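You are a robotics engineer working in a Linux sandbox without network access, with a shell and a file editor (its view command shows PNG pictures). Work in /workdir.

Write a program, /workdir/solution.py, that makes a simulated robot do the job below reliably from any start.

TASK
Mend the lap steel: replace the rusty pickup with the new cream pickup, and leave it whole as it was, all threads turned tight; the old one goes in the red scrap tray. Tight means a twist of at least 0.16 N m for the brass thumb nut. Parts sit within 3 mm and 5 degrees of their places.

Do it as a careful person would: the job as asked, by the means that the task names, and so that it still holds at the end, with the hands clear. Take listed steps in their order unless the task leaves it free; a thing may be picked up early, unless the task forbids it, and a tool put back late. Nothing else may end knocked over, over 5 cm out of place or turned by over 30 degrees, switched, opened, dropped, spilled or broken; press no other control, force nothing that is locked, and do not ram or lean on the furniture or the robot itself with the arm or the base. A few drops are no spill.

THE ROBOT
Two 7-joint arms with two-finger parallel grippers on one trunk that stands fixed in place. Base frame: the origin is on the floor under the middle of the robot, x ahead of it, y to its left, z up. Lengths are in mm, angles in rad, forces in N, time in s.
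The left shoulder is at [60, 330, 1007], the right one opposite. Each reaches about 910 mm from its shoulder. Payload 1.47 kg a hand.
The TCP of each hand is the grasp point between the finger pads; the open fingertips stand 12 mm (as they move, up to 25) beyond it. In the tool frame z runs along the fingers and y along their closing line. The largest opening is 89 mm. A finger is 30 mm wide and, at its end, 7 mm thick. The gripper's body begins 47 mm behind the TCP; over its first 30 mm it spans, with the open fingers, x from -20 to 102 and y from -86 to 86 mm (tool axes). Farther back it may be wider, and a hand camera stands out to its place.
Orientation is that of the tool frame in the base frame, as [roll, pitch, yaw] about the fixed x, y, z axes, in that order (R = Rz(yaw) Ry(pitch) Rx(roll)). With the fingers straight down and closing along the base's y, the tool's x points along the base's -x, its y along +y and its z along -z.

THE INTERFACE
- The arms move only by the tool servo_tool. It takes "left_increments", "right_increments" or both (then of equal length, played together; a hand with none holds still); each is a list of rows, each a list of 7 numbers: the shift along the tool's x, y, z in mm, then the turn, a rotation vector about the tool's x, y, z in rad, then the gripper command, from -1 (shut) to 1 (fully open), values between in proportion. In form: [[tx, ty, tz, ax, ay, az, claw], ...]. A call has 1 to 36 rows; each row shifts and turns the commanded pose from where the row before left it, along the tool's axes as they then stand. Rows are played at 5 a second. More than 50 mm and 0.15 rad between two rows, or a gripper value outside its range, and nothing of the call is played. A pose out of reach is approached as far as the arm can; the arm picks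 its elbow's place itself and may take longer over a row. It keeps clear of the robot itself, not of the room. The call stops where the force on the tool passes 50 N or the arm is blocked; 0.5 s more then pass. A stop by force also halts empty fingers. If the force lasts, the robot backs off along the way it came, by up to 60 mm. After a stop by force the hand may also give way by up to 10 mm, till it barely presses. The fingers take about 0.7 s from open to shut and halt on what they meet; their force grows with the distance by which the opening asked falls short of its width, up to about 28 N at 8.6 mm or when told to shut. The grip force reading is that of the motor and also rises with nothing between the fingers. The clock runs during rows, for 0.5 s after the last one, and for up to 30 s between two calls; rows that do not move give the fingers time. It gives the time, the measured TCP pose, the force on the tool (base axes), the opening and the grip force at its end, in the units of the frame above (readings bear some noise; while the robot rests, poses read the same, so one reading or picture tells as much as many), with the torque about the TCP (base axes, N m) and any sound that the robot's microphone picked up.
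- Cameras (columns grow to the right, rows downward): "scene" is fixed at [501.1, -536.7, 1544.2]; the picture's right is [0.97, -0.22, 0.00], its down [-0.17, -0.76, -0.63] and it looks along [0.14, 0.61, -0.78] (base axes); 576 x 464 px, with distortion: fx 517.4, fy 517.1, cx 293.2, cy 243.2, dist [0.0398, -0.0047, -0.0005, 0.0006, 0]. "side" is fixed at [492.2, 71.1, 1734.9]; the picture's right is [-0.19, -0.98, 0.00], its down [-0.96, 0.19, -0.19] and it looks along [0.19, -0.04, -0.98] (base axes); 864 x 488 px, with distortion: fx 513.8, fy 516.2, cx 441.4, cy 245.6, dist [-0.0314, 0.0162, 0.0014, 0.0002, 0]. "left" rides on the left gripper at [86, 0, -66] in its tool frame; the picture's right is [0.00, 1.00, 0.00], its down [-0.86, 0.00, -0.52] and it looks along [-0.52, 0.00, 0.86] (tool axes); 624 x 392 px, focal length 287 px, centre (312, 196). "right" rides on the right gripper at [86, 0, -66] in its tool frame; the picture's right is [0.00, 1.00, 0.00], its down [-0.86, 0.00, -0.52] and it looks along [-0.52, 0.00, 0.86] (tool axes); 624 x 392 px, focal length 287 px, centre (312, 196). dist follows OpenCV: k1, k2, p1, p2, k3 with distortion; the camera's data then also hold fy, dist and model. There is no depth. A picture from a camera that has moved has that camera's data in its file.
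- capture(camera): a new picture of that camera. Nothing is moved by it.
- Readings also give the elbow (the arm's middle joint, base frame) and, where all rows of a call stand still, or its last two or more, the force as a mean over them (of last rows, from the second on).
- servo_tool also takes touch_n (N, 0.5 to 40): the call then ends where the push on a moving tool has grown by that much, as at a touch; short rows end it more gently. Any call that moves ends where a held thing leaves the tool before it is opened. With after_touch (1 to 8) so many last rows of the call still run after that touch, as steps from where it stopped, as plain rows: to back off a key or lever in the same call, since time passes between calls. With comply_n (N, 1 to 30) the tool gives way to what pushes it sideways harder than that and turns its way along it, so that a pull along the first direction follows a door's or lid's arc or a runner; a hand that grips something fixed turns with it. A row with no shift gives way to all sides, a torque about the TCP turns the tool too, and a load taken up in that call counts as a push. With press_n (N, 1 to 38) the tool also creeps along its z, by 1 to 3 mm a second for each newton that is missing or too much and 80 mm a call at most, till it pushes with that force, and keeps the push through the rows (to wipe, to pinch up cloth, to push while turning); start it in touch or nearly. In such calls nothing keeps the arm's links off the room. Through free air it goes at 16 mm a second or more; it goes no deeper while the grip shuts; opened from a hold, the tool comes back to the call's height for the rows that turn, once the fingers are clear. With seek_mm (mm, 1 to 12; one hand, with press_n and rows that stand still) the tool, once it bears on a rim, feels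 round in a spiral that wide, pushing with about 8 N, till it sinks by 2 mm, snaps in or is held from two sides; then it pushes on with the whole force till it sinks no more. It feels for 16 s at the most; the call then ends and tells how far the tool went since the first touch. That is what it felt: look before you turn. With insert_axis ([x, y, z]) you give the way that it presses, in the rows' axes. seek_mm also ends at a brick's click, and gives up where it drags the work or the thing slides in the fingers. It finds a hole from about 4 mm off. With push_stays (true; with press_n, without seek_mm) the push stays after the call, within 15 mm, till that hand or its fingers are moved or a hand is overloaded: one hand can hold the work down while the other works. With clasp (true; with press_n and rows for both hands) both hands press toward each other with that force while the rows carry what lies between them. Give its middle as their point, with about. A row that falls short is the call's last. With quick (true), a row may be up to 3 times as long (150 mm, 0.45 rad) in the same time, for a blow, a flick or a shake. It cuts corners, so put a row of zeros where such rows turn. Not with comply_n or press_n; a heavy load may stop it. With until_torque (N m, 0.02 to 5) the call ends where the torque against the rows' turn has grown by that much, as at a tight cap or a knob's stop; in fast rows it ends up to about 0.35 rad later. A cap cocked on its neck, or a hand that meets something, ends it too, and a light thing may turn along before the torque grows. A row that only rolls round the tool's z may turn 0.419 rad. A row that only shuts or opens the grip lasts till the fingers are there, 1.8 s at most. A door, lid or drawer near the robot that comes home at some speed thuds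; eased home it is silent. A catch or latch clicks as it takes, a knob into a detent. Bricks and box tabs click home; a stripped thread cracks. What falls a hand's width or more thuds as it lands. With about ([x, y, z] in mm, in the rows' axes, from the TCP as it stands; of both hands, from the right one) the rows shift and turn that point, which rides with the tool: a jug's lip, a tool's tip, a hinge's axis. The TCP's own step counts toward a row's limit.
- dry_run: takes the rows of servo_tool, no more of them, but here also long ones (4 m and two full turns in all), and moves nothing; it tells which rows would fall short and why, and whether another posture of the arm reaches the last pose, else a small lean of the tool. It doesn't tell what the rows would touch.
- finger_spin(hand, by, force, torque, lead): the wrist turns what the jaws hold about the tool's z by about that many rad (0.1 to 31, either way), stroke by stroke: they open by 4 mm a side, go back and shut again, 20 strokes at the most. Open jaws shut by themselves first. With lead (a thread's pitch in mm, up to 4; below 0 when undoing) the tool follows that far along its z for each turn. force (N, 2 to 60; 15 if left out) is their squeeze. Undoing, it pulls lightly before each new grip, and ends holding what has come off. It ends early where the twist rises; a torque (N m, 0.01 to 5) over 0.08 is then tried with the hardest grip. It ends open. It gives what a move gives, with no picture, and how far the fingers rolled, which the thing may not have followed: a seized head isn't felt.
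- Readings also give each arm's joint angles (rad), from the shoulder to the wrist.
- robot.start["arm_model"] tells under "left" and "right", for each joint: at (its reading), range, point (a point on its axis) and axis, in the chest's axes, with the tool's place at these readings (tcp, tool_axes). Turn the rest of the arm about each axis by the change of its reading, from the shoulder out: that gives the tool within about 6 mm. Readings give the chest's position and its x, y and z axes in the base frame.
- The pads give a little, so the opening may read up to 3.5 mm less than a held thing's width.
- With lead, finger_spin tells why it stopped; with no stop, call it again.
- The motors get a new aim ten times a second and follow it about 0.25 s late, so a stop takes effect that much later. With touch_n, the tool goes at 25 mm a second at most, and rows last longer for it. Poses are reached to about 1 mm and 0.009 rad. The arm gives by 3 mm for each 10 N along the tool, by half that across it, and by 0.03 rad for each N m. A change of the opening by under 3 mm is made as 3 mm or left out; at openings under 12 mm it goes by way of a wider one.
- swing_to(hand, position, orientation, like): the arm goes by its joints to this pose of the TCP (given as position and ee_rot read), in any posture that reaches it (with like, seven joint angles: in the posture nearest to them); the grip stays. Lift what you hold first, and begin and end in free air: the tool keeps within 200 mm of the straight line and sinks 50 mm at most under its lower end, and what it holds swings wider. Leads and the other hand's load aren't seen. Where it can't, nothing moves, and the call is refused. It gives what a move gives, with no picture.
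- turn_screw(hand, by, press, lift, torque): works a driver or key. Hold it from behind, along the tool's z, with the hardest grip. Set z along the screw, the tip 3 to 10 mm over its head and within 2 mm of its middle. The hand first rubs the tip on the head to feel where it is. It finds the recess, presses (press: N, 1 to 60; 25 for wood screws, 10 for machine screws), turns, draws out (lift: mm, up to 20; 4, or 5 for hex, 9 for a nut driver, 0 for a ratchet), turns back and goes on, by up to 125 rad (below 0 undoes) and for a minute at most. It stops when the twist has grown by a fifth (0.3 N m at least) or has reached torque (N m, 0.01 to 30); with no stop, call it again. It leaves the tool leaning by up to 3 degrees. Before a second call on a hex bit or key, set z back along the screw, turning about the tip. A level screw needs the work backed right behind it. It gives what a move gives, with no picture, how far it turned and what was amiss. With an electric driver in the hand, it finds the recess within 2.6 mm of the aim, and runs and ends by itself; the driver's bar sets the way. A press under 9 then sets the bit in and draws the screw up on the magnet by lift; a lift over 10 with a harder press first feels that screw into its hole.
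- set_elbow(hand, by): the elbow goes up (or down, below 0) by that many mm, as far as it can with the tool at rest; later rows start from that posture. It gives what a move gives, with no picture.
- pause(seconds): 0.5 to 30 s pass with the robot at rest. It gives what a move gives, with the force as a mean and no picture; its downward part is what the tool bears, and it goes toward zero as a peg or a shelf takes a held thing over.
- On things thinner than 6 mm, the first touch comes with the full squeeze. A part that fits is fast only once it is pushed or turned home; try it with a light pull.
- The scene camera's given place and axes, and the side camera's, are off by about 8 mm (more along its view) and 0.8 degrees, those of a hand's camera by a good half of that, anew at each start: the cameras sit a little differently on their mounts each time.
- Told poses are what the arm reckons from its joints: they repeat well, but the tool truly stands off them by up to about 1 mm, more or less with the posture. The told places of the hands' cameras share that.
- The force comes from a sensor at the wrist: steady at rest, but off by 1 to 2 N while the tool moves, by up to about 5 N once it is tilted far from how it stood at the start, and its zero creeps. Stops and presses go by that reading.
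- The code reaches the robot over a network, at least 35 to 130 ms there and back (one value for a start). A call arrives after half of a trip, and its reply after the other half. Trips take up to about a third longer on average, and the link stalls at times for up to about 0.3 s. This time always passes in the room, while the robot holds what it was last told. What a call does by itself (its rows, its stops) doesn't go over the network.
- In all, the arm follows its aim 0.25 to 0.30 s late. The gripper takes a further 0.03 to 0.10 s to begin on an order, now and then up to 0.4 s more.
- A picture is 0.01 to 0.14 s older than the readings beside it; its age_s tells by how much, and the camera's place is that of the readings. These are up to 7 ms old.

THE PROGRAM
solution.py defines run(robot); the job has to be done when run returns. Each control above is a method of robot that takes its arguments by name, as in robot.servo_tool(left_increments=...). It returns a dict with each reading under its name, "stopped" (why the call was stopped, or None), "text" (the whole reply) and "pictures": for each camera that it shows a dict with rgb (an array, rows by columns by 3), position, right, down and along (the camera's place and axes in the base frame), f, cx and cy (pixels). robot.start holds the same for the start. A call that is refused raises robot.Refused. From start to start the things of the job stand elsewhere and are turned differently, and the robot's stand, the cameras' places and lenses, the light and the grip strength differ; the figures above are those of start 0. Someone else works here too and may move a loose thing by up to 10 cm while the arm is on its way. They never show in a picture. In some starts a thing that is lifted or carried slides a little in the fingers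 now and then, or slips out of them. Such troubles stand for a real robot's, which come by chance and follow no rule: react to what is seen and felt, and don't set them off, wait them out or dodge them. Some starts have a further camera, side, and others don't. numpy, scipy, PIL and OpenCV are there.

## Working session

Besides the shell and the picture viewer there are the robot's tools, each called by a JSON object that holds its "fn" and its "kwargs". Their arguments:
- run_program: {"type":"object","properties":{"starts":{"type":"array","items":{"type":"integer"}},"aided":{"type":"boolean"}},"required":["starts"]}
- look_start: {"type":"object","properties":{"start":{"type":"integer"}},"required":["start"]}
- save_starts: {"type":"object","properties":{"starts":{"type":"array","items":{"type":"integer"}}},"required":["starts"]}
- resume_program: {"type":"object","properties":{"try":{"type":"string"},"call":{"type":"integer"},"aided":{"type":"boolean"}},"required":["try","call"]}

Start 0 reads:
t: 0.0
left_position: [388.1, 252.1, 1068.5]
left_ee_rot: [-3.141, 0.0, 3.141]
left_ft_force: [0.0, 0.0, 0.0]
left_moment: [0.0, 0.0, 0.0]
left_opening: 88.8
left_gripper_force: 0.0
left_joint angles: [0.607, -0.508, -0.286, 2.204, -0.14, 1.429, -2.766]
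left_elbow: [-12.0, 398.2, 1288.0]
right_position: [445.0, -127.3, 1048.5]
right_ee_rot: [-3.14, 0.0, 3.142]
right_ft_force: [0.0, 0.0, 0.0]
right_moment: [0.0, 0.0, 0.0]
right_opening: 88.8
right_gripper_force: 0.0
right_joint angles: [0.817, -0.157, -0.305, 1.969, -0.049, 1.325, -2.615]
right_elbow: [74.0, -337.9, 1304.0]
chest position: [-0.1, 0.0, 1007.0]
chest axes: [[1.0, -0.0004, 0.0], [0.0004, 1.0, 0.0], [0.0, 0.0, 1.0]]
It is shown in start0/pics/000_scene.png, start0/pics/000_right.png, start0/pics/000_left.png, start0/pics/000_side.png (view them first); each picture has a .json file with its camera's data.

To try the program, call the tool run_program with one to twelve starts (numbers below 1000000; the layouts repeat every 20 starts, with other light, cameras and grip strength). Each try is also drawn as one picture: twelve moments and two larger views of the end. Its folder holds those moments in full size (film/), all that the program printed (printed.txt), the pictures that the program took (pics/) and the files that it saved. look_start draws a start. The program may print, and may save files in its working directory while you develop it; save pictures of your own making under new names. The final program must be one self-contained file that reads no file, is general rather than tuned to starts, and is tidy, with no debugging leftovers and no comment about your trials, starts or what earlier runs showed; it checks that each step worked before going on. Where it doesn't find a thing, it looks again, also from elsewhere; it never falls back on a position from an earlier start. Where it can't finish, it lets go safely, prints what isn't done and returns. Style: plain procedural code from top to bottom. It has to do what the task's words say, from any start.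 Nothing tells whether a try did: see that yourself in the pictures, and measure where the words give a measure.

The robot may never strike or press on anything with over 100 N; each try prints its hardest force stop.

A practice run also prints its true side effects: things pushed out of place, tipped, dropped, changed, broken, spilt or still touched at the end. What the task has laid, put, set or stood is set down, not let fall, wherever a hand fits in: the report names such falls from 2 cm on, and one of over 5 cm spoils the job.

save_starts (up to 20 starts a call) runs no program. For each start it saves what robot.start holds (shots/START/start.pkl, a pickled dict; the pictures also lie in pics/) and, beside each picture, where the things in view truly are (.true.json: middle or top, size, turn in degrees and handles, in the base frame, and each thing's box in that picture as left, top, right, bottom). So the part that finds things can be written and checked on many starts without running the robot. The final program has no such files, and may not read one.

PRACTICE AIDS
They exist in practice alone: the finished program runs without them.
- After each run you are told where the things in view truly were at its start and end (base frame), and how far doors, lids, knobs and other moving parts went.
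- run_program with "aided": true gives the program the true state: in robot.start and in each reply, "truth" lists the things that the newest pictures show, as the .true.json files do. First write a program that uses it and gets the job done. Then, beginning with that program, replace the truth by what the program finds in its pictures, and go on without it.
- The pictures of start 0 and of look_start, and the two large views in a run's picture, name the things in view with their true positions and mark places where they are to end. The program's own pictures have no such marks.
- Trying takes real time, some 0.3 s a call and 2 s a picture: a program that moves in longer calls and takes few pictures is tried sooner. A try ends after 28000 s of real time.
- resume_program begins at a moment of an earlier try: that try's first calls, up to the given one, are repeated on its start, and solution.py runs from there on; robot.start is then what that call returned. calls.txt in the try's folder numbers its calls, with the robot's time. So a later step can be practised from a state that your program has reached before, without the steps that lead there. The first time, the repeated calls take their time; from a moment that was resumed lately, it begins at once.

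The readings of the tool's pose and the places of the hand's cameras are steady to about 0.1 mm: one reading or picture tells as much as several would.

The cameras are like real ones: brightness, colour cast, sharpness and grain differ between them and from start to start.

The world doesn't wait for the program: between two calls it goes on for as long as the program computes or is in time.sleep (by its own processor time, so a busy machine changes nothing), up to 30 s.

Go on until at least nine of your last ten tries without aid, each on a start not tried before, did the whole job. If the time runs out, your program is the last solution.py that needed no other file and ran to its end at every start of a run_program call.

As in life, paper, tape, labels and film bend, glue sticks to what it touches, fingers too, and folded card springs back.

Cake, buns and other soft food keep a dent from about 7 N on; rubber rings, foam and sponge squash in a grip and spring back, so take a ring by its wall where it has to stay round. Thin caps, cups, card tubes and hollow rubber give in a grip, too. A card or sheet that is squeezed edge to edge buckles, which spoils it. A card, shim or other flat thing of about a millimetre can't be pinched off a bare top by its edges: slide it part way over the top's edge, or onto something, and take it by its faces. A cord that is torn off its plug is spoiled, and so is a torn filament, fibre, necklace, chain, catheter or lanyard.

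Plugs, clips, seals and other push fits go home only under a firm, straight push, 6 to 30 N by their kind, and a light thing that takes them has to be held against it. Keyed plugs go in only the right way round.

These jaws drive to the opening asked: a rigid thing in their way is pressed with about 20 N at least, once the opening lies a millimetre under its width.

```bash
cd /workdir; ls -laR . | head -50; for f in start0/pics/*.json; do echo $f; cat $f; echo; done; nproc; free -g; python3 -V; python3 -c "import cv2, scipy, numpy; print(cv2.__version__, scipy.__version__, numpy.__version__)"
```

```text
.:
total 16
drwxr-xr-x  4 agent agent 4096 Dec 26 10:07 .
drwxr-xr-x 22 root  root  4096 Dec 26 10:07 ..
drwxr-xr-x  2 agent agent 4096 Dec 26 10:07 pics
drwxr-xr-x  3 agent agent 4096 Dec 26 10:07 start0

./pics:
total 8
drwxr-xr-x 2 agent agent 4096 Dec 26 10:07 .
drwxr-xr-x 4 agent agent 4096 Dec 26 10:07 ..

./start0:
total 12
drwxr-xr-x 3 agent agent 4096 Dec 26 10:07 .
drwxr-xr-x 4 agent agent 4096 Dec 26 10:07 ..
drwxr-xr-x 2 agent agent 4096 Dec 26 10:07 pics

./start0/pics:
total 1604
drwxr-xr-x 2 agent agent   4096 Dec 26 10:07 .
drwxr-xr-x 3 agent agent   4096 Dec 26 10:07 ..
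-rw-r--r-- 1 agent agent    191 Jan  1  1970 000_left.json
-rw-r--r-- 1 agent agent 346797 Jan  1  1970 000_left.png
-rw-r--r-- 1 agent agent    194 Jan  1  1970 000_right.json
-rw-r--r-- 1 agent agent 355623 Jan  1  1970 000_right.png
-rw-r--r-- 1 agent agent    275 Jan  1  1970 000_scene.json
-rw-r--r-- 1 agent agent 380884 Jan  1  1970 000_scene.png
-rw-r--r-- 1 agent agent    273 Jan  1  1970 000_side.json
-rw-r--r-- 1 agent agent 532457 Jan  1  1970 000_side.png
start0/pics/000_left.json
{"position": [301.6, 252.0, 1135.1], "right": [0.0008, 1.0, 0.0006], "down": [0.857, -0.0009, 0.5154], "along": [0.5154, 0.0002, -0.857], "f": 287.3, "cx": 312.0, "cy": 196.0, "age_s": 0.017}
start0/pics/000_right.json
{"position": [358.1, -126.7, 1115.3], "right": [0.0007, 1.0, -0.0002], "down": [0.857, -0.0005, 0.5154], "along": [0.5154, -0.0005, -0.857], "f": 287.3, "cx": 312.0, "cy": 196.0, "age_s": 0.018}
start0/pics/000_scene.json
{"position": [501.1, -536.7, 1544.2], "right": [0.9749, -0.2228, 0.0], "down": [-0.1734, -0.7586, -0.628], "along": [0.1399, 0.6122, -0.7782], "f": 517.4, "cx": 293.2, "cy": 243.2, "fy": 517.1, "dist": [0.0398, -0.0047, -0.0005, 0.0006, 0], "model": "radial", "age_s": 0.086}
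start0/pics/000_side.json
{"position": [492.2, 71.1, 1734.9], "right": [-0.1945, -0.9809, 0.0], "down": [-0.9623, 0.1909, -0.1938], "along": [0.1901, -0.0377, -0.981], "f": 513.8, "cx": 441.4, "cy": 245.6, "fy": 516.2, "dist": [-0.0314, 0.0162, 0.0014, 0.0002, 0], "model": "radial", "age_s": 0.058}
2
               total        used        free      shared  buff/cache   available
Mem:               3           0           3           0           0           3
Swap:              0           0           0
Python 3.13.15
4.12.0 1.16.1 2.3.5
```

View /workdir/start0/pics/000_scene.png

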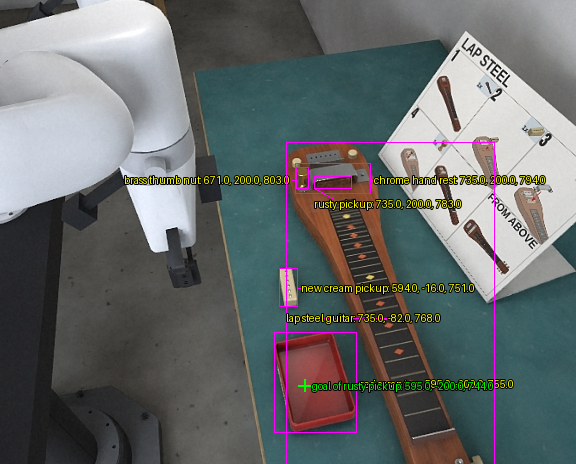

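View /workdir/start0/pics/000_side.png

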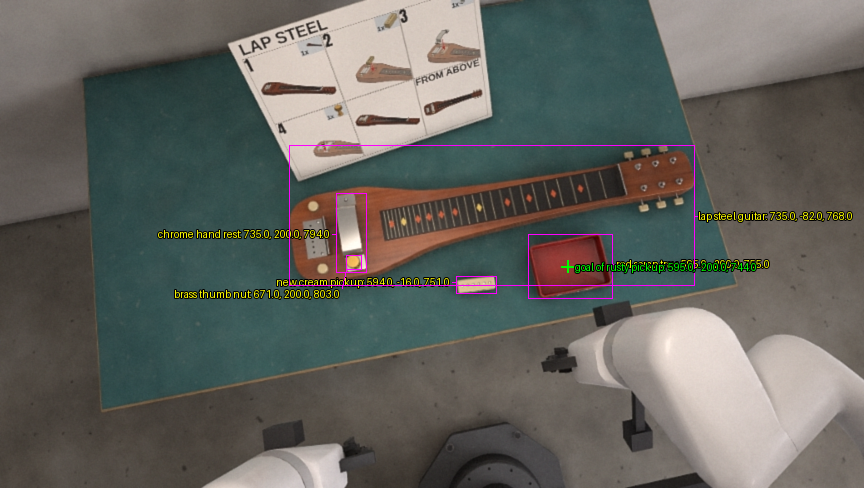

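View /workdir/start0/pics/000_right.png

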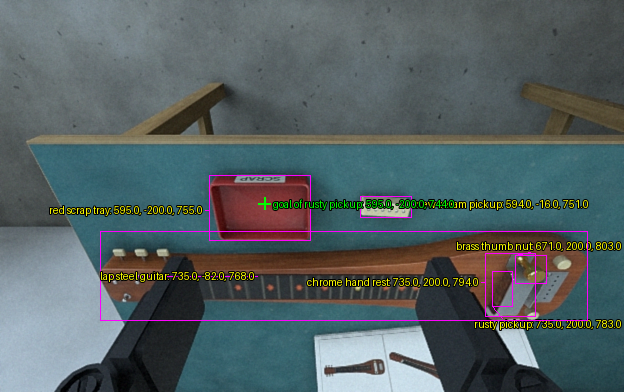

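View /workdir/start0/pics/000_left.png

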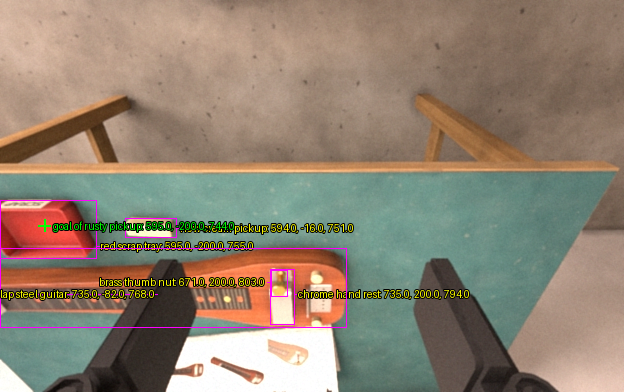

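{"fn": "save_starts", "kwargs": {"starts": [0,1,2,3,4,5,6,7,8,9,10,11,12,13,14,15,16,17,18,19]}}

```text
shots/0: start.pkl, pics/000_scene.true.json, pics/000_right.true.json, pics/000_left.true.json, pics/000_side.true.json
shots/1: start.pkl, pics/000_scene.true.json, pics/000_right.true.json, pics/000_left.true.json, pics/000_side.true.json
shots/2: start.pkl, pics/000_scene.true.json, pics/000_right.true.json, pics/000_left.true.json, pics/000_side.true.json
shots/3: start.pkl, pics/000_scene.true.json, pics/000_right.true.json, pics/000_left.true.json, pics/000_side.true.json
shots/4: start.pkl, pics/000_scene.true.json, pics/000_right.true.json, pics/000_left.true.json, pics/000_side.true.json
shots/5: start.pkl, pics/000_scene.true.json, pics/000_right.true.json, pics/000_left.true.json, pics/000_side.true.json
shots/6: start.pkl, pics/000_scene.true.json, pics/000_right.true.json, pics/000_left.true.json, pics/000_side.true.json
shots/7: start.pkl, pics/000_scene.true.json, pics/000_right.true.json, pics/000_left.true.json, pics/000_side.true.json
shots/8: start.pkl, pics/000_scene.true.json, pics/000_right.true.json, pics/000_left.true.json, pics/000_side.true.json
shots/9: start.pkl, pics/000_scene.true.json, pics/000_right.true.json, pics/000_left.true.json, pics/000_side.true.json
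shots/10: start.pkl, pics/000_scene.true.json, pics/000_right.true.json, pics/000_left.true.json, pics/000_side.true.json
shots/11: start.pkl, pics/000_scene.true.json, pics/000_right.true.json, pics/000_left.true.json, pics/000_side.true.json
shots/12: start.pkl, pics/000_scene.true.json, pics/000_right.true.json, pics/000_left.true.json, pics/000_side.true.json
shots/13: start.pkl, pics/000_scene.true.json, pics/000_right.true.json, pics/000_left.true.json, pics/000_side.true.json
shots/14: start.pkl, pics/000_scene.true.json, pics/000_right.true.json, pics/000_left.true.json, pics/000_side.true.json
shots/15: start.pkl, pics/000_scene.true.json, pics/000_right.true.json, pics/000_left.true.json, pics/000_side.true.json
shots/16: start.pkl, pics/000_scene.true.json, pics/000_right.true.json, pics/000_left.true.json, pics/000_side.true.json
shots/17: start.pkl, pics/000_scene.true.json, pics/000_right.true.json, pics/000_left.true.json, pics/000_side.true.json
shots/18: start.pkl, pics/000_scene.true.json, pics/000_right.true.json, pics/000_left.true.json, pics/000_side.true.json
shots/19: start.pkl, pics/000_scene.true.json, pics/000_right.true.json, pics/000_left.true.json, pics/000_side.true.json
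```

```bash
cd /workdir; ls shots/0 shots/0/pics; cat shots/0/pics/000_scene.true.json; echo; python3 -c "
import pickle
s=pickle.load(open('shots/0/start.pkl','rb'))
for k,v in s.items():
    if k=='pictures':
        for c,p in v.items(): print(c,{a:(b if a!='rgb' else b.shape) for a,b in p.items()})
    else: print(k,repr(v))
"
```

```text
shots/0:
pics
start.pkl

shots/0/pics:
000_left.json
000_left.png
000_left.true.json
000_right.json
000_right.png
000_right.true.json
000_scene.json
000_scene.png
000_scene.true.json
000_side.json
000_side.png
000_side.true.json
{"time_s": 0.0, "things": [{"name": "new cream pickup", "centre": [594.0, -16.0, 751.0], "size": [24.0, 72.0, 22.0], "yaw": 176.0, "tilt": 0, "foot_top_z": [740.0, 762.0], "box": [279, 268, 297, 306]}, {"name": "chrome hand rest", "centre": [735.0, 200.0, 794.0], "size": [36.0, 150.0, 25.0], "yaw": -90.0, "tilt": 0, "foot_top_z": [782.0, 807.0], "box": [295, 163, 370, 193]}, {"name": "brass thumb nut", "centre": [671.0, 200.0, 803.0], "size": [24.0, 24.0, 38.0], "yaw": -90.0, "tilt": 0, "foot_top_z": [784.0, 821.0], "box": [296, 167, 308, 188]}, {"name": "rusty pickup", "centre": [735.0, 200.0, 783.0], "size": [24.0, 72.0, 22.0], "yaw": -90.0, "tilt": 0, "foot_top_z": [772.0, 794.0], "box": [314, 176, 351, 188]}, {"name": "scrap", "top": [595.0, -200.0, 744.0], "size": [134.0, 94.0], "yaw": -90.0}, {"name": "red scrap tray", "centre": [595.0, -200.0, 755.0], "size": [140.0, 100.0, 30.0], "yaw": -90.0, "tilt": 0, "foot_top_z": [740.0, 770.0], "box": [274, 332, 356, 432]}, {"name": "lap steel guitar", "centre": [735.0, -82.0, 768.0], "size": [793.0, 172.0, 56.0], "yaw": -90.0, "tilt": 0, "foot_top_z": [740.0, 796.0], "box": [286, 142, 494, 489]}]}
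stopped None
text 't: 0.0\nleft_position: [388.1, 252.1, 1068.5]\nleft_ee_rot: [-3.141, 0.0, 3.141]\nleft_ft_force: [0.0, 0.0, 0.0]\nleft_moment: [0.0, 0.0, 0.0]\nleft_opening: 88.8\nleft_gripper_force: 0.0\nleft_joint angles: [0.607, -0.508, -0.286, 2.204, -0.14, 1.429, -2.766]\nleft_elbow: [-12.0, 398.2, 1288.0]\nright_position: [445.0, -127.3, 1048.5]\nright_ee_rot: [-3.14, 0.0, 3.142]\nright_ft_force: [0.0, 0.0, 0.0]\nright_moment: [0.0, 0.0, 0.0]\nright_opening: 88.8\nright_gripper_force: 0.0\nright_joint angles: [0.817, -0.157, -0.305, 1.969, -0.049, 1.325, -2.615]\nright_elbow: [74.0, -337.9, 1304.0]\nchest position: [-0.1, 0.0, 1007.0]\nchest axes: [[1.0, -0.0004, 0.0], [0.0004, 1.0, 0.0], [0.0, 0.0, 1.0]]'
t 0.0
left_position [388.1, 252.1, 1068.5]
left_ee_rot [-3.141, 0.0, 3.141]
left_ft_force [0.0, 0.0, 0.0]
left_moment [0.0, 0.0, 0.0]
left_opening 88.8
left_gripper_force 0.0
left_joint angles [0.607, -0.508, -0.286, 2.204, -0.14, 1.429, -2.766]
left_elbow [-12.0, 398.2, 1288.0]
right_position [445.0, -127.3, 1048.5]
right_ee_rot [-3.14, 0.0, 3.142]
right_ft_force [0.0, 0.0, 0.0]
right_moment [0.0, 0.0, 0.0]
right_opening 88.8
right_gripper_force 0.0
right_joint angles [0.817, -0.157, -0.305, 1.969, -0.049, 1.325, -2.615]
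right_elbow [74.0, -337.9, 1304.0]
chest position [-0.1, 0.0, 1007.0]
chest axes [[1.0, -0.0004, 0.0], [0.0004, 1.0, 0.0], [0.0, 0.0, 1.0]]
scene {'position': array([ 501.1, -536.7, 1544.2]), 'right': array([ 0.9749, -0.2228,  0.    ]), 'down': array([-0.1734, -0.7586, -0.628 ]), 'along': array([ 0.1399,  0.6122, -0.7782]), 'f': 517.4, 'cx': 293.2, 'cy': 243.2, 'fy': 517.1, 'dist': array([ 0.0398, -0.0047, -0.0005,  0.0006,  0.    ]), 'model': 'radial', 'age_s': 0.086, 'rgb': (464, 576, 3)}
right {'position': array([ 358.1, -126.7, 1115.3]), 'right': array([ 7.e-04,  1.e+00, -2.e-04]), 'down': array([ 8.570e-01, -5.000e-04,  5.154e-01]), 'along': array([ 5.154e-01, -5.000e-04, -8.570e-01]), 'f': 287.3, 'cx': 312.0, 'cy': 196.0, 'age_s': 0.018, 'rgb': (392, 624, 3)}
left {'position': array([ 301.6,  252. , 1135.1]), 'right': array([8.e-04, 1.e+00, 6.e-04]), 'down': array([ 0.857 , -0.0009,  0.5154]), 'along': array([ 5.154e-01,  2.000e-04, -8.570e-01]), 'f': 287.3, 'cx': 312.0, 'cy': 196.0, 'age_s': 0.017, 'rgb': (392, 624, 3)}
side {'position': array([ 492.2,   71.1, 1734.9]), 'right': array([-0.1945, -0.9809,  0.    ]), 'down': array([-0.9623,  0.1909, -0.1938]), 'along': array([ 0.1901, -0.0377, -0.981 ]), 'f': 513.8, 'cx': 441.4, 'cy': 245.6, 'fy': 516.2, 'dist': array([-0.0314,  0.0162,  0.0014,  0.0002,  0.    ]), 'model': 'radial', 'age_s': 0.058, 'rgb': (488, 864, 3)}
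arm_model {'left': {'at': [0.6072, -0.50702, -0.28658, 2.204, -0.1391, 1.42908, -2.76687], 'range': [[-3.05433, 3.05433], [-2.02458, 2.05949], [-3.05433, 3.05433], [-0.05236, 3.15905], [-3.05433, 3.05433], [-1.65806, 3.10669], [-3.05433, 3.05433]], 'point': [[60.0, 330.0, 0.0], [60.0, 330.0, 0.0], [-56.9, 411.2, 256.1], [-12.2, 398.3, 280.6], [317.3, 280.1, 308.0], [317.3, 280.1, 308.0], [388.0, 252.3, 211.0]], 'axis': [[0.0, 0.0, -1.0], [0.5705, 0.8213, 0.0], [0.3988, -0.2771, -0.8742], [0.3444, 0.9287, -0.1372], [-0.9211, 0.3625, 0.1417], [0.3662, 0.9305, 0.0], [0.0004, -0.0001, 1.0]], 'slides': [False, False, False, False, False, False, False], 'tcp': [387.9, 252.3, 61.2], 'tool_axes': [[-1.0, 0.0002, 0.0004], [0.0002, 1.0, 0.0001], [-0.0004, 0.0001, -1.0]]}, 'right': {'at': [0.81699, -0.15691, -0.30578, 1.96821, -0.04904, 1.32418, -2.6145], 'range': [[-3.05433, 3.05433], [-2.02458, 2.05949], [-3.05433, 3.05433], [-0.05236, 3.15905], [-3.05433, 3.05433], [-1.65806, 3.10669], [-3.05433, 3.05433]], 'point': [[60.0, -330.0, 0.0], [60.0, -330.0, 0.0], [28.7, -363.4, 289.4], [74.0, -338.1, 297.2], [379.4, -164.9, 288.4], [379.4, -164.9, 288.4], [445.0, -126.8, 191.3]], 'axis': [[0.0, 0.0, 1.0], [-0.7291, 0.6844, 0.0], [-0.1069, -0.1139, 0.9877], [-0.4919, 0.8694, 0.047], [0.8381, 0.4874, -0.2449], [-0.5029, 0.8644, -0.0006], [-0.0004, -0.0009, -1.0]], 'slides': [False, False, False, False, False, False, False], 'tcp': [445.0, -126.9, 41.5], 'tool_axes': [[-1.0, 0.0001, 0.0004], [0.0001, 1.0, -0.0009], [-0.0004, -0.0009, -1.0]]}}
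```

```bash
cd /workdir; cat > tool_sum.py <<'E'
import pickle,json,glob,sys
for i in range(20):
    s=pickle.load(open(f'shots/{i}/start.pkl','rb'))
    T={}
    for f in glob.glob(f'shots/{i}/pics/*.true.json'):
        for t in json.load(open(f))['things']: T[t['name']]=t
    print('==',i,list(s['pictures']),s['left_position'],s['right_position'],s['chest position'], s['pictures']['scene']['position'], s['pictures']['scene']['rgb'].shape)
    for n in sorted(T):
        t=T[n]; print('   ',n,t.get('centre',t.get('top')),t['size'],t['yaw'],t.get('foot_top_z'))
E
python3 tool_sum.py
```

```text
== 0 ['scene', 'right', 'left', 'side'] [388.1, 252.1, 1068.5] [445.0, -127.3, 1048.5] [-0.1, 0.0, 1007.0] [ 501.1 -536.7 1544.2] (464, 576, 3)
    brass thumb nut [671.0, 200.0, 803.0] [24.0, 24.0, 38.0] -90.0 [784.0, 821.0]
    chrome hand rest [735.0, 200.0, 794.0] [36.0, 150.0, 25.0] -90.0 [782.0, 807.0]
    lap steel guitar [735.0, -82.0, 768.0] [793.0, 172.0, 56.0] -90.0 [740.0, 796.0]
    new cream pickup [594.0, -16.0, 751.0] [24.0, 72.0, 22.0] 176.0 [740.0, 762.0]
    red scrap tray [595.0, -200.0, 755.0] [140.0, 100.0, 30.0] -90.0 [740.0, 770.0]
    rusty pickup [735.0, 200.0, 783.0] [24.0, 72.0, 22.0] -90.0 [772.0, 794.0]
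    scrap [595.0, -200.0, 744.0] [134.0, 94.0] -90.0 None
== 1 ['scene', 'right', 'left', 'side'] [426.9, 179.3, 1063.0] [419.7, -195.4, 1086.7] [-0.2, 0.1, 1007.0] [ 313.7 -942.9 1689.5] (464, 576, 3)
    brass thumb nut [671.0, 100.0, 803.0] [24.0, 24.0, 38.0] -90.0 [784.0, 821.0]
    chrome hand rest [735.0, 100.0, 794.0] [36.0, 150.0, 25.0] -90.0 [782.0, 807.0]
    new cream pickup [569.0, -168.0, 751.0] [24.0, 72.0, 22.0] -10.0 [740.0, 762.0]
    red scrap tray [595.0, -300.0, 755.0] [140.0, 100.0, 30.0] -90.0 [740.0, 770.0]
    rusty pickup [735.0, 100.0, 783.0] [24.0, 72.0, 22.0] -90.0 [772.0, 794.0]
    scrap [595.0, -300.0, 744.0] [134.0, 94.0] -90.0 None
== 2 ['scene', 'right', 'left', 'side'] [392.8, 246.0, 1071.9] [446.7, -120.7, 1001.7] [0.0, -0.1, 1006.9] [ 386.4 -534.9 1528.4] (464, 576, 3)
    brass thumb nut [671.0, 200.0, 803.0] [24.0, 24.0, 38.0] -90.0 [784.0, 821.0]
    chrome hand rest [735.0, 200.0, 794.0] [36.0, 150.0, 25.0] -90.0 [782.0, 807.0]
    lap steel guitar [735.0, -82.0, 768.0] [793.0, 172.0, 56.0] -90.0 [740.0, 796.0]
    new cream pickup [591.0, 121.0, 751.0] [24.0, 72.0, 22.0] 144.0 [740.0, 762.0]
    red scrap tray [595.0, -200.0, 755.0] [140.0, 100.0, 30.0] -90.0 [740.0, 770.0]
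    rusty pickup [735.0, 200.0, 783.0] [24.0, 72.0, 22.0] -90.0 [772.0, 794.0]
    scrap [595.0, -200.0, 744.0] [134.0, 94.0] -90.0 None
== 3 ['scene', 'right', 'left', 'side'] [389.9, 248.9, 1095.7] [380.7, -93.1, 1070.6] [-0.1, -0.1, 1007.1] [ 266.8 1041.5 1593.3] (464, 576, 3)
    brass thumb nut [671.0, 200.0, 803.0] [24.0, 24.0, 38.0] -90.0 [784.0, 821.0]
    chrome hand rest [735.0, 200.0, 794.0] [36.0, 150.0, 25.0] -90.0 [782.0, 807.0]
    new cream pickup [558.0, 149.0, 751.0] [24.0, 72.0, 22.0] -78.0 [740.0, 762.0]
    red scrap tray [595.0, -200.0, 755.0] [140.0, 100.0, 30.0] -90.0 [740.0, 770.0]
    rusty pickup [735.0, 200.0, 783.0] [24.0, 72.0, 22.0] -90.0 [772.0, 794.0]
    scrap [595.0, -200.0, 744.0] [134.0, 94.0] -90.0 None
== 4 ['scene', 'right', 'left', 'side'] [418.7, 331.5, 1028.0] [461.1, -35.6, 1004.4] [0.1, -0.1, 1006.9] [ 411.7  732.6 1582.1] (464, 576, 3)
    brass thumb nut [671.0, 300.0, 803.0] [24.0, 24.0, 38.0] -90.0 [784.0, 821.0]
    chrome hand rest [735.0, 300.0, 794.0] [36.0, 150.0, 25.0] -90.0 [782.0, 807.0]
    lap steel guitar [735.0, 18.0, 768.0] [793.0, 172.0, 56.0] -90.0 [740.0, 796.0]
    new cream pickup [585.0, 177.0, 751.0] [24.0, 72.0, 22.0] -111.0 [740.0, 762.0]
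    red scrap tray [595.0, -100.0, 755.0] [140.0, 100.0, 30.0] -90.0 [740.0, 770.0]
    rusty pickup [735.0, 300.0, 783.0] [24.0, 72.0, 22.0] -90.0 [772.0, 794.0]
    scrap [595.0, -100.0, 744.0] [134.0, 94.0] -90.0 None
== 5 ['scene', 'right', 'left', 'side'] [381.7, 261.4, 1099.3] [451.9, -101.0, 1038.7] [-0.2, 0.0, 1006.9] [ 405.7  806.4 1835.9] (464, 576, 3)
    brass thumb nut [671.0, 250.0, 803.0] [24.0, 24.0, 38.0] -90.0 [784.0, 821.0]
    chrome hand rest [735.0, 250.0, 794.0] [36.0, 150.0, 25.0] -90.0 [782.0, 807.0]
    lap steel guitar [735.0, -31.0, 768.0] [793.0, 172.0, 56.0] -90.0 [740.0, 796.0]
    new cream pickup [574.0, 178.0, 751.0] [24.0, 72.0, 22.0] 2.0 [740.0, 762.0]
    red scrap tray [595.0, -150.0, 755.0] [140.0, 100.0, 30.0] -90.0 [740.0, 770.0]
    rusty pickup [735.0, 250.0, 783.0] [24.0, 72.0, 22.0] -90.0 [772.0, 794.0]
    scrap [595.0, -150.0, 744.0] [134.0, 94.0] -90.0 None
== 6 ['scene', 'right', 'left', 'side'] [411.0, 213.5, 1054.1] [429.2, -173.6, 1002.4] [0.3, -0.2, 1007.0] [ 494.3 -619.5 1486.8] (464, 576, 3)
    brass thumb nut [671.0, 200.0, 803.0] [24.0, 24.0, 38.0] -90.0 [784.0, 821.0]
    chrome hand rest [735.0, 200.0, 794.0] [36.0, 150.0, 25.0] -90.0 [782.0, 807.0]
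    lap steel guitar [735.0, -82.0, 768.0] [793.0, 172.0, 56.0] -90.0 [740.0, 796.0]
    new cream pickup [558.0, -8.0, 751.0] [24.0, 72.0, 22.0] 100.0 [740.0, 762.0]
    red scrap tray [595.0, -200.0, 755.0] [140.0, 100.0, 30.0] -90.0 [740.0, 770.0]
    rusty pickup [735.0, 200.0, 783.0] [24.0, 72.0, 22.0] -90.0 [772.0, 794.0]
    scrap [595.0, -200.0, 744.0] [134.0, 94.0] -90.0 None
== 7 ['scene', 'right', 'left', 'side'] [446.1, 256.2, 1009.4] [452.0, -100.8, 1045.7] [0.1, -0.0, 1007.0] [ 605.2 -694.5 1379.8] (464, 576, 3)
    brass thumb nut [671.0, 200.0, 803.0] [24.0, 24.0, 38.0] -90.0 [784.0, 821.0]
    chrome hand rest [735.0, 200.0, 794.0] [36.0, 150.0, 25.0] -90.0 [782.0, 807.0]
    lap steel guitar [735.0, -82.0, 768.0] [793.0, 172.0, 56.0] -90.0 [740.0, 796.0]
    new cream pickup [550.0, -34.0, 751.0] [24.0, 72.0, 22.0] 178.0 [740.0, 762.0]
    red scrap tray [595.0, -200.0, 755.0] [140.0, 100.0, 30.0] -90.0 [740.0, 770.0]
    rusty pickup [735.0, 200.0, 783.0] [24.0, 72.0, 22.0] -90.0 [772.0, 794.0]
    scrap [595.0, -200.0, 744.0] [134.0, 94.0] -90.0 None
== 8 ['scene', 'right', 'left', 'side'] [407.9, 218.5, 1099.7] [594.6, -259.5, 999.3] [0.3, 0.0, 1007.0] [ 996.2  515.2 1498.8] (464, 576, 3)
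    brass thumb nut [671.0, 150.0, 803.0] [24.0, 24.0, 38.0] -90.0 [784.0, 821.0]
    chrome hand rest [735.0, 150.0, 794.0] [36.0, 150.0, 25.0] -90.0 [782.0, 807.0]
    lap steel guitar [735.0, -132.0, 768.0] [793.0, 172.0, 56.0] -90.0 [740.0, 796.0]
    new cream pickup [585.0, 116.0, 751.0] [24.0, 72.0, 22.0] -42.0 [740.0, 762.0]
    red scrap tray [595.0, -250.0, 755.0] [140.0, 100.0, 30.0] -90.0 [740.0, 770.0]
    rusty pickup [735.0, 150.0, 783.0] [24.0, 72.0, 22.0] -90.0 [772.0, 794.0]
    scrap [595.0, -250.0, 744.0] [134.0, 94.0] -90.0 None
== 9 ['scene', 'right', 'left', 'side'] [448.8, 243.7, 992.7] [362.2, -149.4, 1084.1] [-0.1, 0.2, 1006.9] [ 262.9 -681.3 1849.4] (464, 576, 3)
    brass thumb nut [671.0, 200.0, 803.0] [24.0, 24.0, 38.0] -90.0 [784.0, 821.0]
    chrome hand rest [735.0, 200.0, 794.0] [36.0, 150.0, 25.0] -90.0 [782.0, 807.0]
    new cream pickup [556.0, 56.0, 751.0] [24.0, 72.0, 22.0] 34.0 [740.0, 762.0]
    red scrap tray [595.0, -200.0, 755.0] [140.0, 100.0, 30.0] -90.0 [740.0, 770.0]
    rusty pickup [735.0, 200.0, 783.0] [24.0, 72.0, 22.0] -90.0 [772.0, 794.0]
    scrap [595.0, -200.0, 744.0] [134.0, 94.0] -90.0 None
== 10 ['scene', 'right', 'left', 'side'] [409.0, 217.7, 1056.0] [450.9, -104.2, 1024.6] [0.1, 0.1, 1007.1] [  637.5 -1029.6  1552.4] (464, 576, 3)
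    brass thumb nut [671.0, 200.0, 803.0] [24.0, 24.0, 38.0] -90.0 [784.0, 821.0]
    chrome hand rest [735.0, 200.0, 794.0] [36.0, 150.0, 25.0] -90.0 [782.0, 807.0]
    lap steel guitar [735.0, -82.0, 768.0] [793.0, 172.0, 56.0] -90.0 [740.0, 796.0]
    new cream pickup [554.0, 128.0, 751.0] [24.0, 72.0, 22.0] -34.0 [740.0, 762.0]
    red scrap tray [595.0, -200.0, 755.0] [140.0, 100.0, 30.0] -90.0 [740.0, 770.0]
    rusty pickup [735.0, 200.0, 783.0] [24.0, 72.0, 22.0] -90.0 [772.0, 794.0]
    scrap [595.0, -200.0, 744.0] [134.0, 94.0] -90.0 None
== 11 ['scene', 'right', 'left', 'side'] [423.9, 184.2, 1037.7] [430.0, -170.7, 1064.5] [-0.1, -0.1, 1006.9] [ 483.8  715.3 1384.9] (464, 576, 3)
    brass thumb nut [671.0, 100.0, 803.0] [24.0, 24.0, 38.0] -90.0 [784.0, 821.0]
    chrome hand rest [735.0, 100.0, 794.0] [36.0, 150.0, 25.0] -90.0 [782.0, 807.0]
    lap steel guitar [735.0, -182.0, 768.0] [793.0, 172.0, 56.0] -90.0 [740.0, 796.0]
    new cream pickup [574.0, -128.0, 751.0] [24.0, 72.0, 22.0] -173.0 [740.0, 762.0]
    red scrap tray [595.0, -300.0, 755.0] [140.0, 100.0, 30.0] -90.0 [740.0, 770.0]
    rusty pickup [735.0, 100.0, 783.0] [24.0, 72.0, 22.0] -90.0 [772.0, 794.0]
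    scrap [595.0, -300.0, 744.0] [134.0, 94.0] -90.0 None
== 12 ['scene', 'right', 'left', 'side'] [328.9, 627.2, 1071.6] [426.0, -180.9, 1038.8] [-0.1, -0.1, 1007.1] [ 307.6  703.3 1711.6] (464, 576, 3)
    brass thumb nut [671.0, 200.0, 803.0] [24.0, 24.0, 38.0] -90.0 [784.0, 821.0]
    chrome hand rest [735.0, 200.0, 794.0] [36.0, 150.0, 25.0] -90.0 [782.0, 807.0]
    lap steel guitar [735.0, -82.0, 768.0] [793.0, 172.0, 56.0] -90.0 [740.0, 796.0]
    new cream pickup [586.0, -32.0, 751.0] [24.0, 72.0, 22.0] -11.0 [740.0, 762.0]
    red scrap tray [595.0, -200.0, 755.0] [140.0, 100.0, 30.0] -90.0 [740.0, 770.0]
    rusty pickup [735.0, 200.0, 783.0] [24.0, 72.0, 22.0] -90.0 [772.0, 794.0]
    scrap [595.0, -200.0, 744.0] [134.0, 94.0] -90.0 None
== 13 ['scene', 'right', 'left', 'side'] [432.2, 369.3, 1002.0] [390.2, -35.8, 1089.9] [-0.1, -0.1, 1007.2] [ 656.3  853.1 1444.5] (464, 576, 3)
    brass thumb nut [671.0, 300.0, 803.0] [24.0, 24.0, 38.0] -90.0 [784.0, 821.0]
    chrome hand rest [735.0, 300.0, 794.0] [36.0, 150.0, 25.0] -90.0 [782.0, 807.0]
    new cream pickup [564.0, 176.0, 751.0] [24.0, 72.0, 22.0] -26.0 [740.0, 762.0]
    red scrap tray [595.0, -100.0, 755.0] [140.0, 100.0, 30.0] -90.0 [740.0, 770.0]
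    rusty pickup [735.0, 300.0, 783.0] [24.0, 72.0, 22.0] -90.0 [772.0, 794.0]
    scrap [595.0, -100.0, 744.0] [134.0, 94.0] -90.0 None
== 14 ['scene', 'right', 'left', 'side'] [391.4, 247.0, 1067.1] [442.2, -136.7, 1063.8] [0.0, 0.1, 1006.9] [ 356.5 -562.3 1497.2] (464, 576, 3)
    brass thumb nut [671.0, 250.0, 803.0] [24.0, 24.0, 38.0] -90.0 [784.0, 821.0]
    chrome hand rest [735.0, 250.0, 794.0] [36.0, 150.0, 25.0] -90.0 [782.0, 807.0]
    new cream pickup [553.0, 16.0, 751.0] [24.0, 72.0, 22.0] 156.0 [740.0, 762.0]
    red scrap tray [595.0, -150.0, 755.0] [140.0, 100.0, 30.0] -90.0 [740.0, 770.0]
    rusty pickup [735.0, 250.0, 783.0] [24.0, 72.0, 22.0] -90.0 [772.0, 794.0]
    scrap [595.0, -150.0, 744.0] [134.0, 94.0] -90.0 None
== 15 ['scene', 'right', 'left', 'side'] [403.9, 226.1, 1061.4] [445.5, -126.7, 1000.5] [0.1, 0.1, 1006.9] [ 619.2 1051.1 1611.2] (464, 576, 3)
    brass thumb nut [671.0, 200.0, 803.0] [24.0, 24.0, 38.0] -90.0 [784.0, 821.0]
    chrome hand rest [735.0, 200.0, 794.0] [36.0, 150.0, 25.0] -90.0 [782.0, 807.0]
    lap steel guitar [735.0, -81.0, 768.0] [793.0, 172.0, 56.0] -90.0 [740.0, 796.0]
    new cream pickup [558.0, 62.0, 751.0] [24.0, 72.0, 22.0] 145.0 [740.0, 762.0]
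    red scrap tray [595.0, -200.0, 755.0] [140.0, 100.0, 30.0] -90.0 [740.0, 770.0]
    rusty pickup [735.0, 200.0, 783.0] [24.0, 72.0, 22.0] -90.0 [772.0, 794.0]
    scrap [595.0, -200.0, 744.0] [134.0, 94.0] -90.0 None
== 16 ['scene', 'right', 'left', 'side'] [413.4, 208.6, 1047.1] [438.7, -148.1, 1051.0] [0.0, -0.1, 1007.1] [ 661.5 -543.3 1572.8] (464, 576, 3)
    brass thumb nut [671.0, 200.0, 803.0] [24.0, 24.0, 38.0] -90.0 [784.0, 821.0]
    chrome hand rest [735.0, 200.0, 794.0] [36.0, 150.0, 25.0] -90.0 [782.0, 807.0]
    lap steel guitar [735.0, -82.0, 768.0] [793.0, 172.0, 56.0] -90.0 [740.0, 796.0]
    new cream pickup [566.0, 144.0, 751.0] [24.0, 72.0, 22.0] 122.0 [740.0, 762.0]
    red scrap tray [595.0, -200.0, 755.0] [140.0, 100.0, 30.0] -90.0 [740.0, 770.0]
    rusty pickup [735.0, 200.0, 783.0] [24.0, 72.0, 22.0] -90.0 [772.0, 794.0]
    scrap [595.0, -200.0, 744.0] [134.0, 94.0] -90.0 None
== 17 ['scene', 'right', 'left', 'side'] [449.0, 345.4, 1033.1] [384.8, -72.3, 1082.3] [-0.0, 0.0, 1007.1] [ 387.4  823.6 1871.8] (464, 576, 3)
    brass thumb nut [671.0, 250.0, 803.0] [24.0, 24.0, 38.0] -90.0 [784.0, 821.0]
    chrome hand rest [735.0, 250.0, 794.0] [36.0, 150.0, 25.0] -90.0 [782.0, 807.0]
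    new cream pickup [537.0, 239.0, 751.0] [24.0, 72.0, 22.0] -11.0 [740.0, 762.0]
    red scrap tray [595.0, -150.0, 755.0] [140.0, 100.0, 30.0] -90.0 [740.0, 770.0]
    rusty pickup [735.0, 250.0, 783.0] [24.0, 72.0, 22.0] -90.0 [772.0, 794.0]
    scrap [595.0, -150.0, 744.0] [134.0, 94.0] -90.0 None
== 18 ['scene', 'right', 'left', 'side'] [433.6, 161.6, 1054.3] [411.6, -211.8, 1079.4] [-0.0, 0.1, 1006.9] [ 468.2 -628.1 1512.7] (464, 576, 3)
    brass thumb nut [671.0, 100.0, 803.0] [24.0, 24.0, 38.0] -90.0 [784.0, 821.0]
    chrome hand rest [735.0, 100.0, 794.0] [36.0, 150.0, 25.0] -90.0 [782.0, 807.0]
    new cream pickup [586.0, -62.0, 751.0] [24.0, 72.0, 22.0] 150.0 [740.0, 762.0]
    red scrap tray [595.0, -300.0, 755.0] [140.0, 100.0, 30.0] -90.0 [740.0, 770.0]
    rusty pickup [735.0, 100.0, 783.0] [24.0, 72.0, 22.0] -90.0 [772.0, 794.0]
    scrap [595.0, -300.0, 744.0] [134.0, 94.0] -90.0 None
== 19 ['scene', 'right', 'left', 'side'] [392.8, 244.7, 1044.1] [378.5, -100.9, 1094.3] [-0.0, -0.1, 1007.0] [ 399.3 -453.8 1574.8] (464, 576, 3)
    brass thumb nut [671.0, 200.0, 803.0] [24.0, 24.0, 38.0] -90.0 [784.0, 821.0]
    chrome hand rest [735.0, 200.0, 794.0] [36.0, 150.0, 25.0] -90.0 [782.0, 807.0]
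    new cream pickup [612.0, 109.0, 751.0] [24.0, 72.0, 22.0] 177.0 [740.0, 762.0]
    red scrap tray [595.0, -200.0, 755.0] [140.0, 100.0, 30.0] -90.0 [740.0, 770.0]
    rusty pickup [735.0, 200.0, 783.0] [24.0, 72.0, 22.0] -90.0 [772.0, 794.0]
    scrap [595.0, -200.0, 744.0] [134.0, 94.0] -90.0 None
```

```bash
cd /workdir; mkdir -p v; python3 -c "
import pickle,numpy as np,cv2
ims=[]
for i in range(20):
    s=pickle.load(open(f'shots/{i}/start.pkl','rb'))
    im=s['pictures']['scene']['rgb']
    im=cv2.resize(im,(480,380),interpolation=cv2.INTER_AREA)
    cv2.putText(im,str(i),(5,25),0,0.9,(255,255,0),2)
    ims.append(im)
for k in range(2):
    a=ims[k*10:k*10+10]+[ims[0]*0]*2
    cv2.imwrite(f'v/all{k}.png',np.vstack([np.hstack(a[r*4:r*4+4]) for r in range(3)])[:,:,::-1])
"
```

```text
(no output)
```

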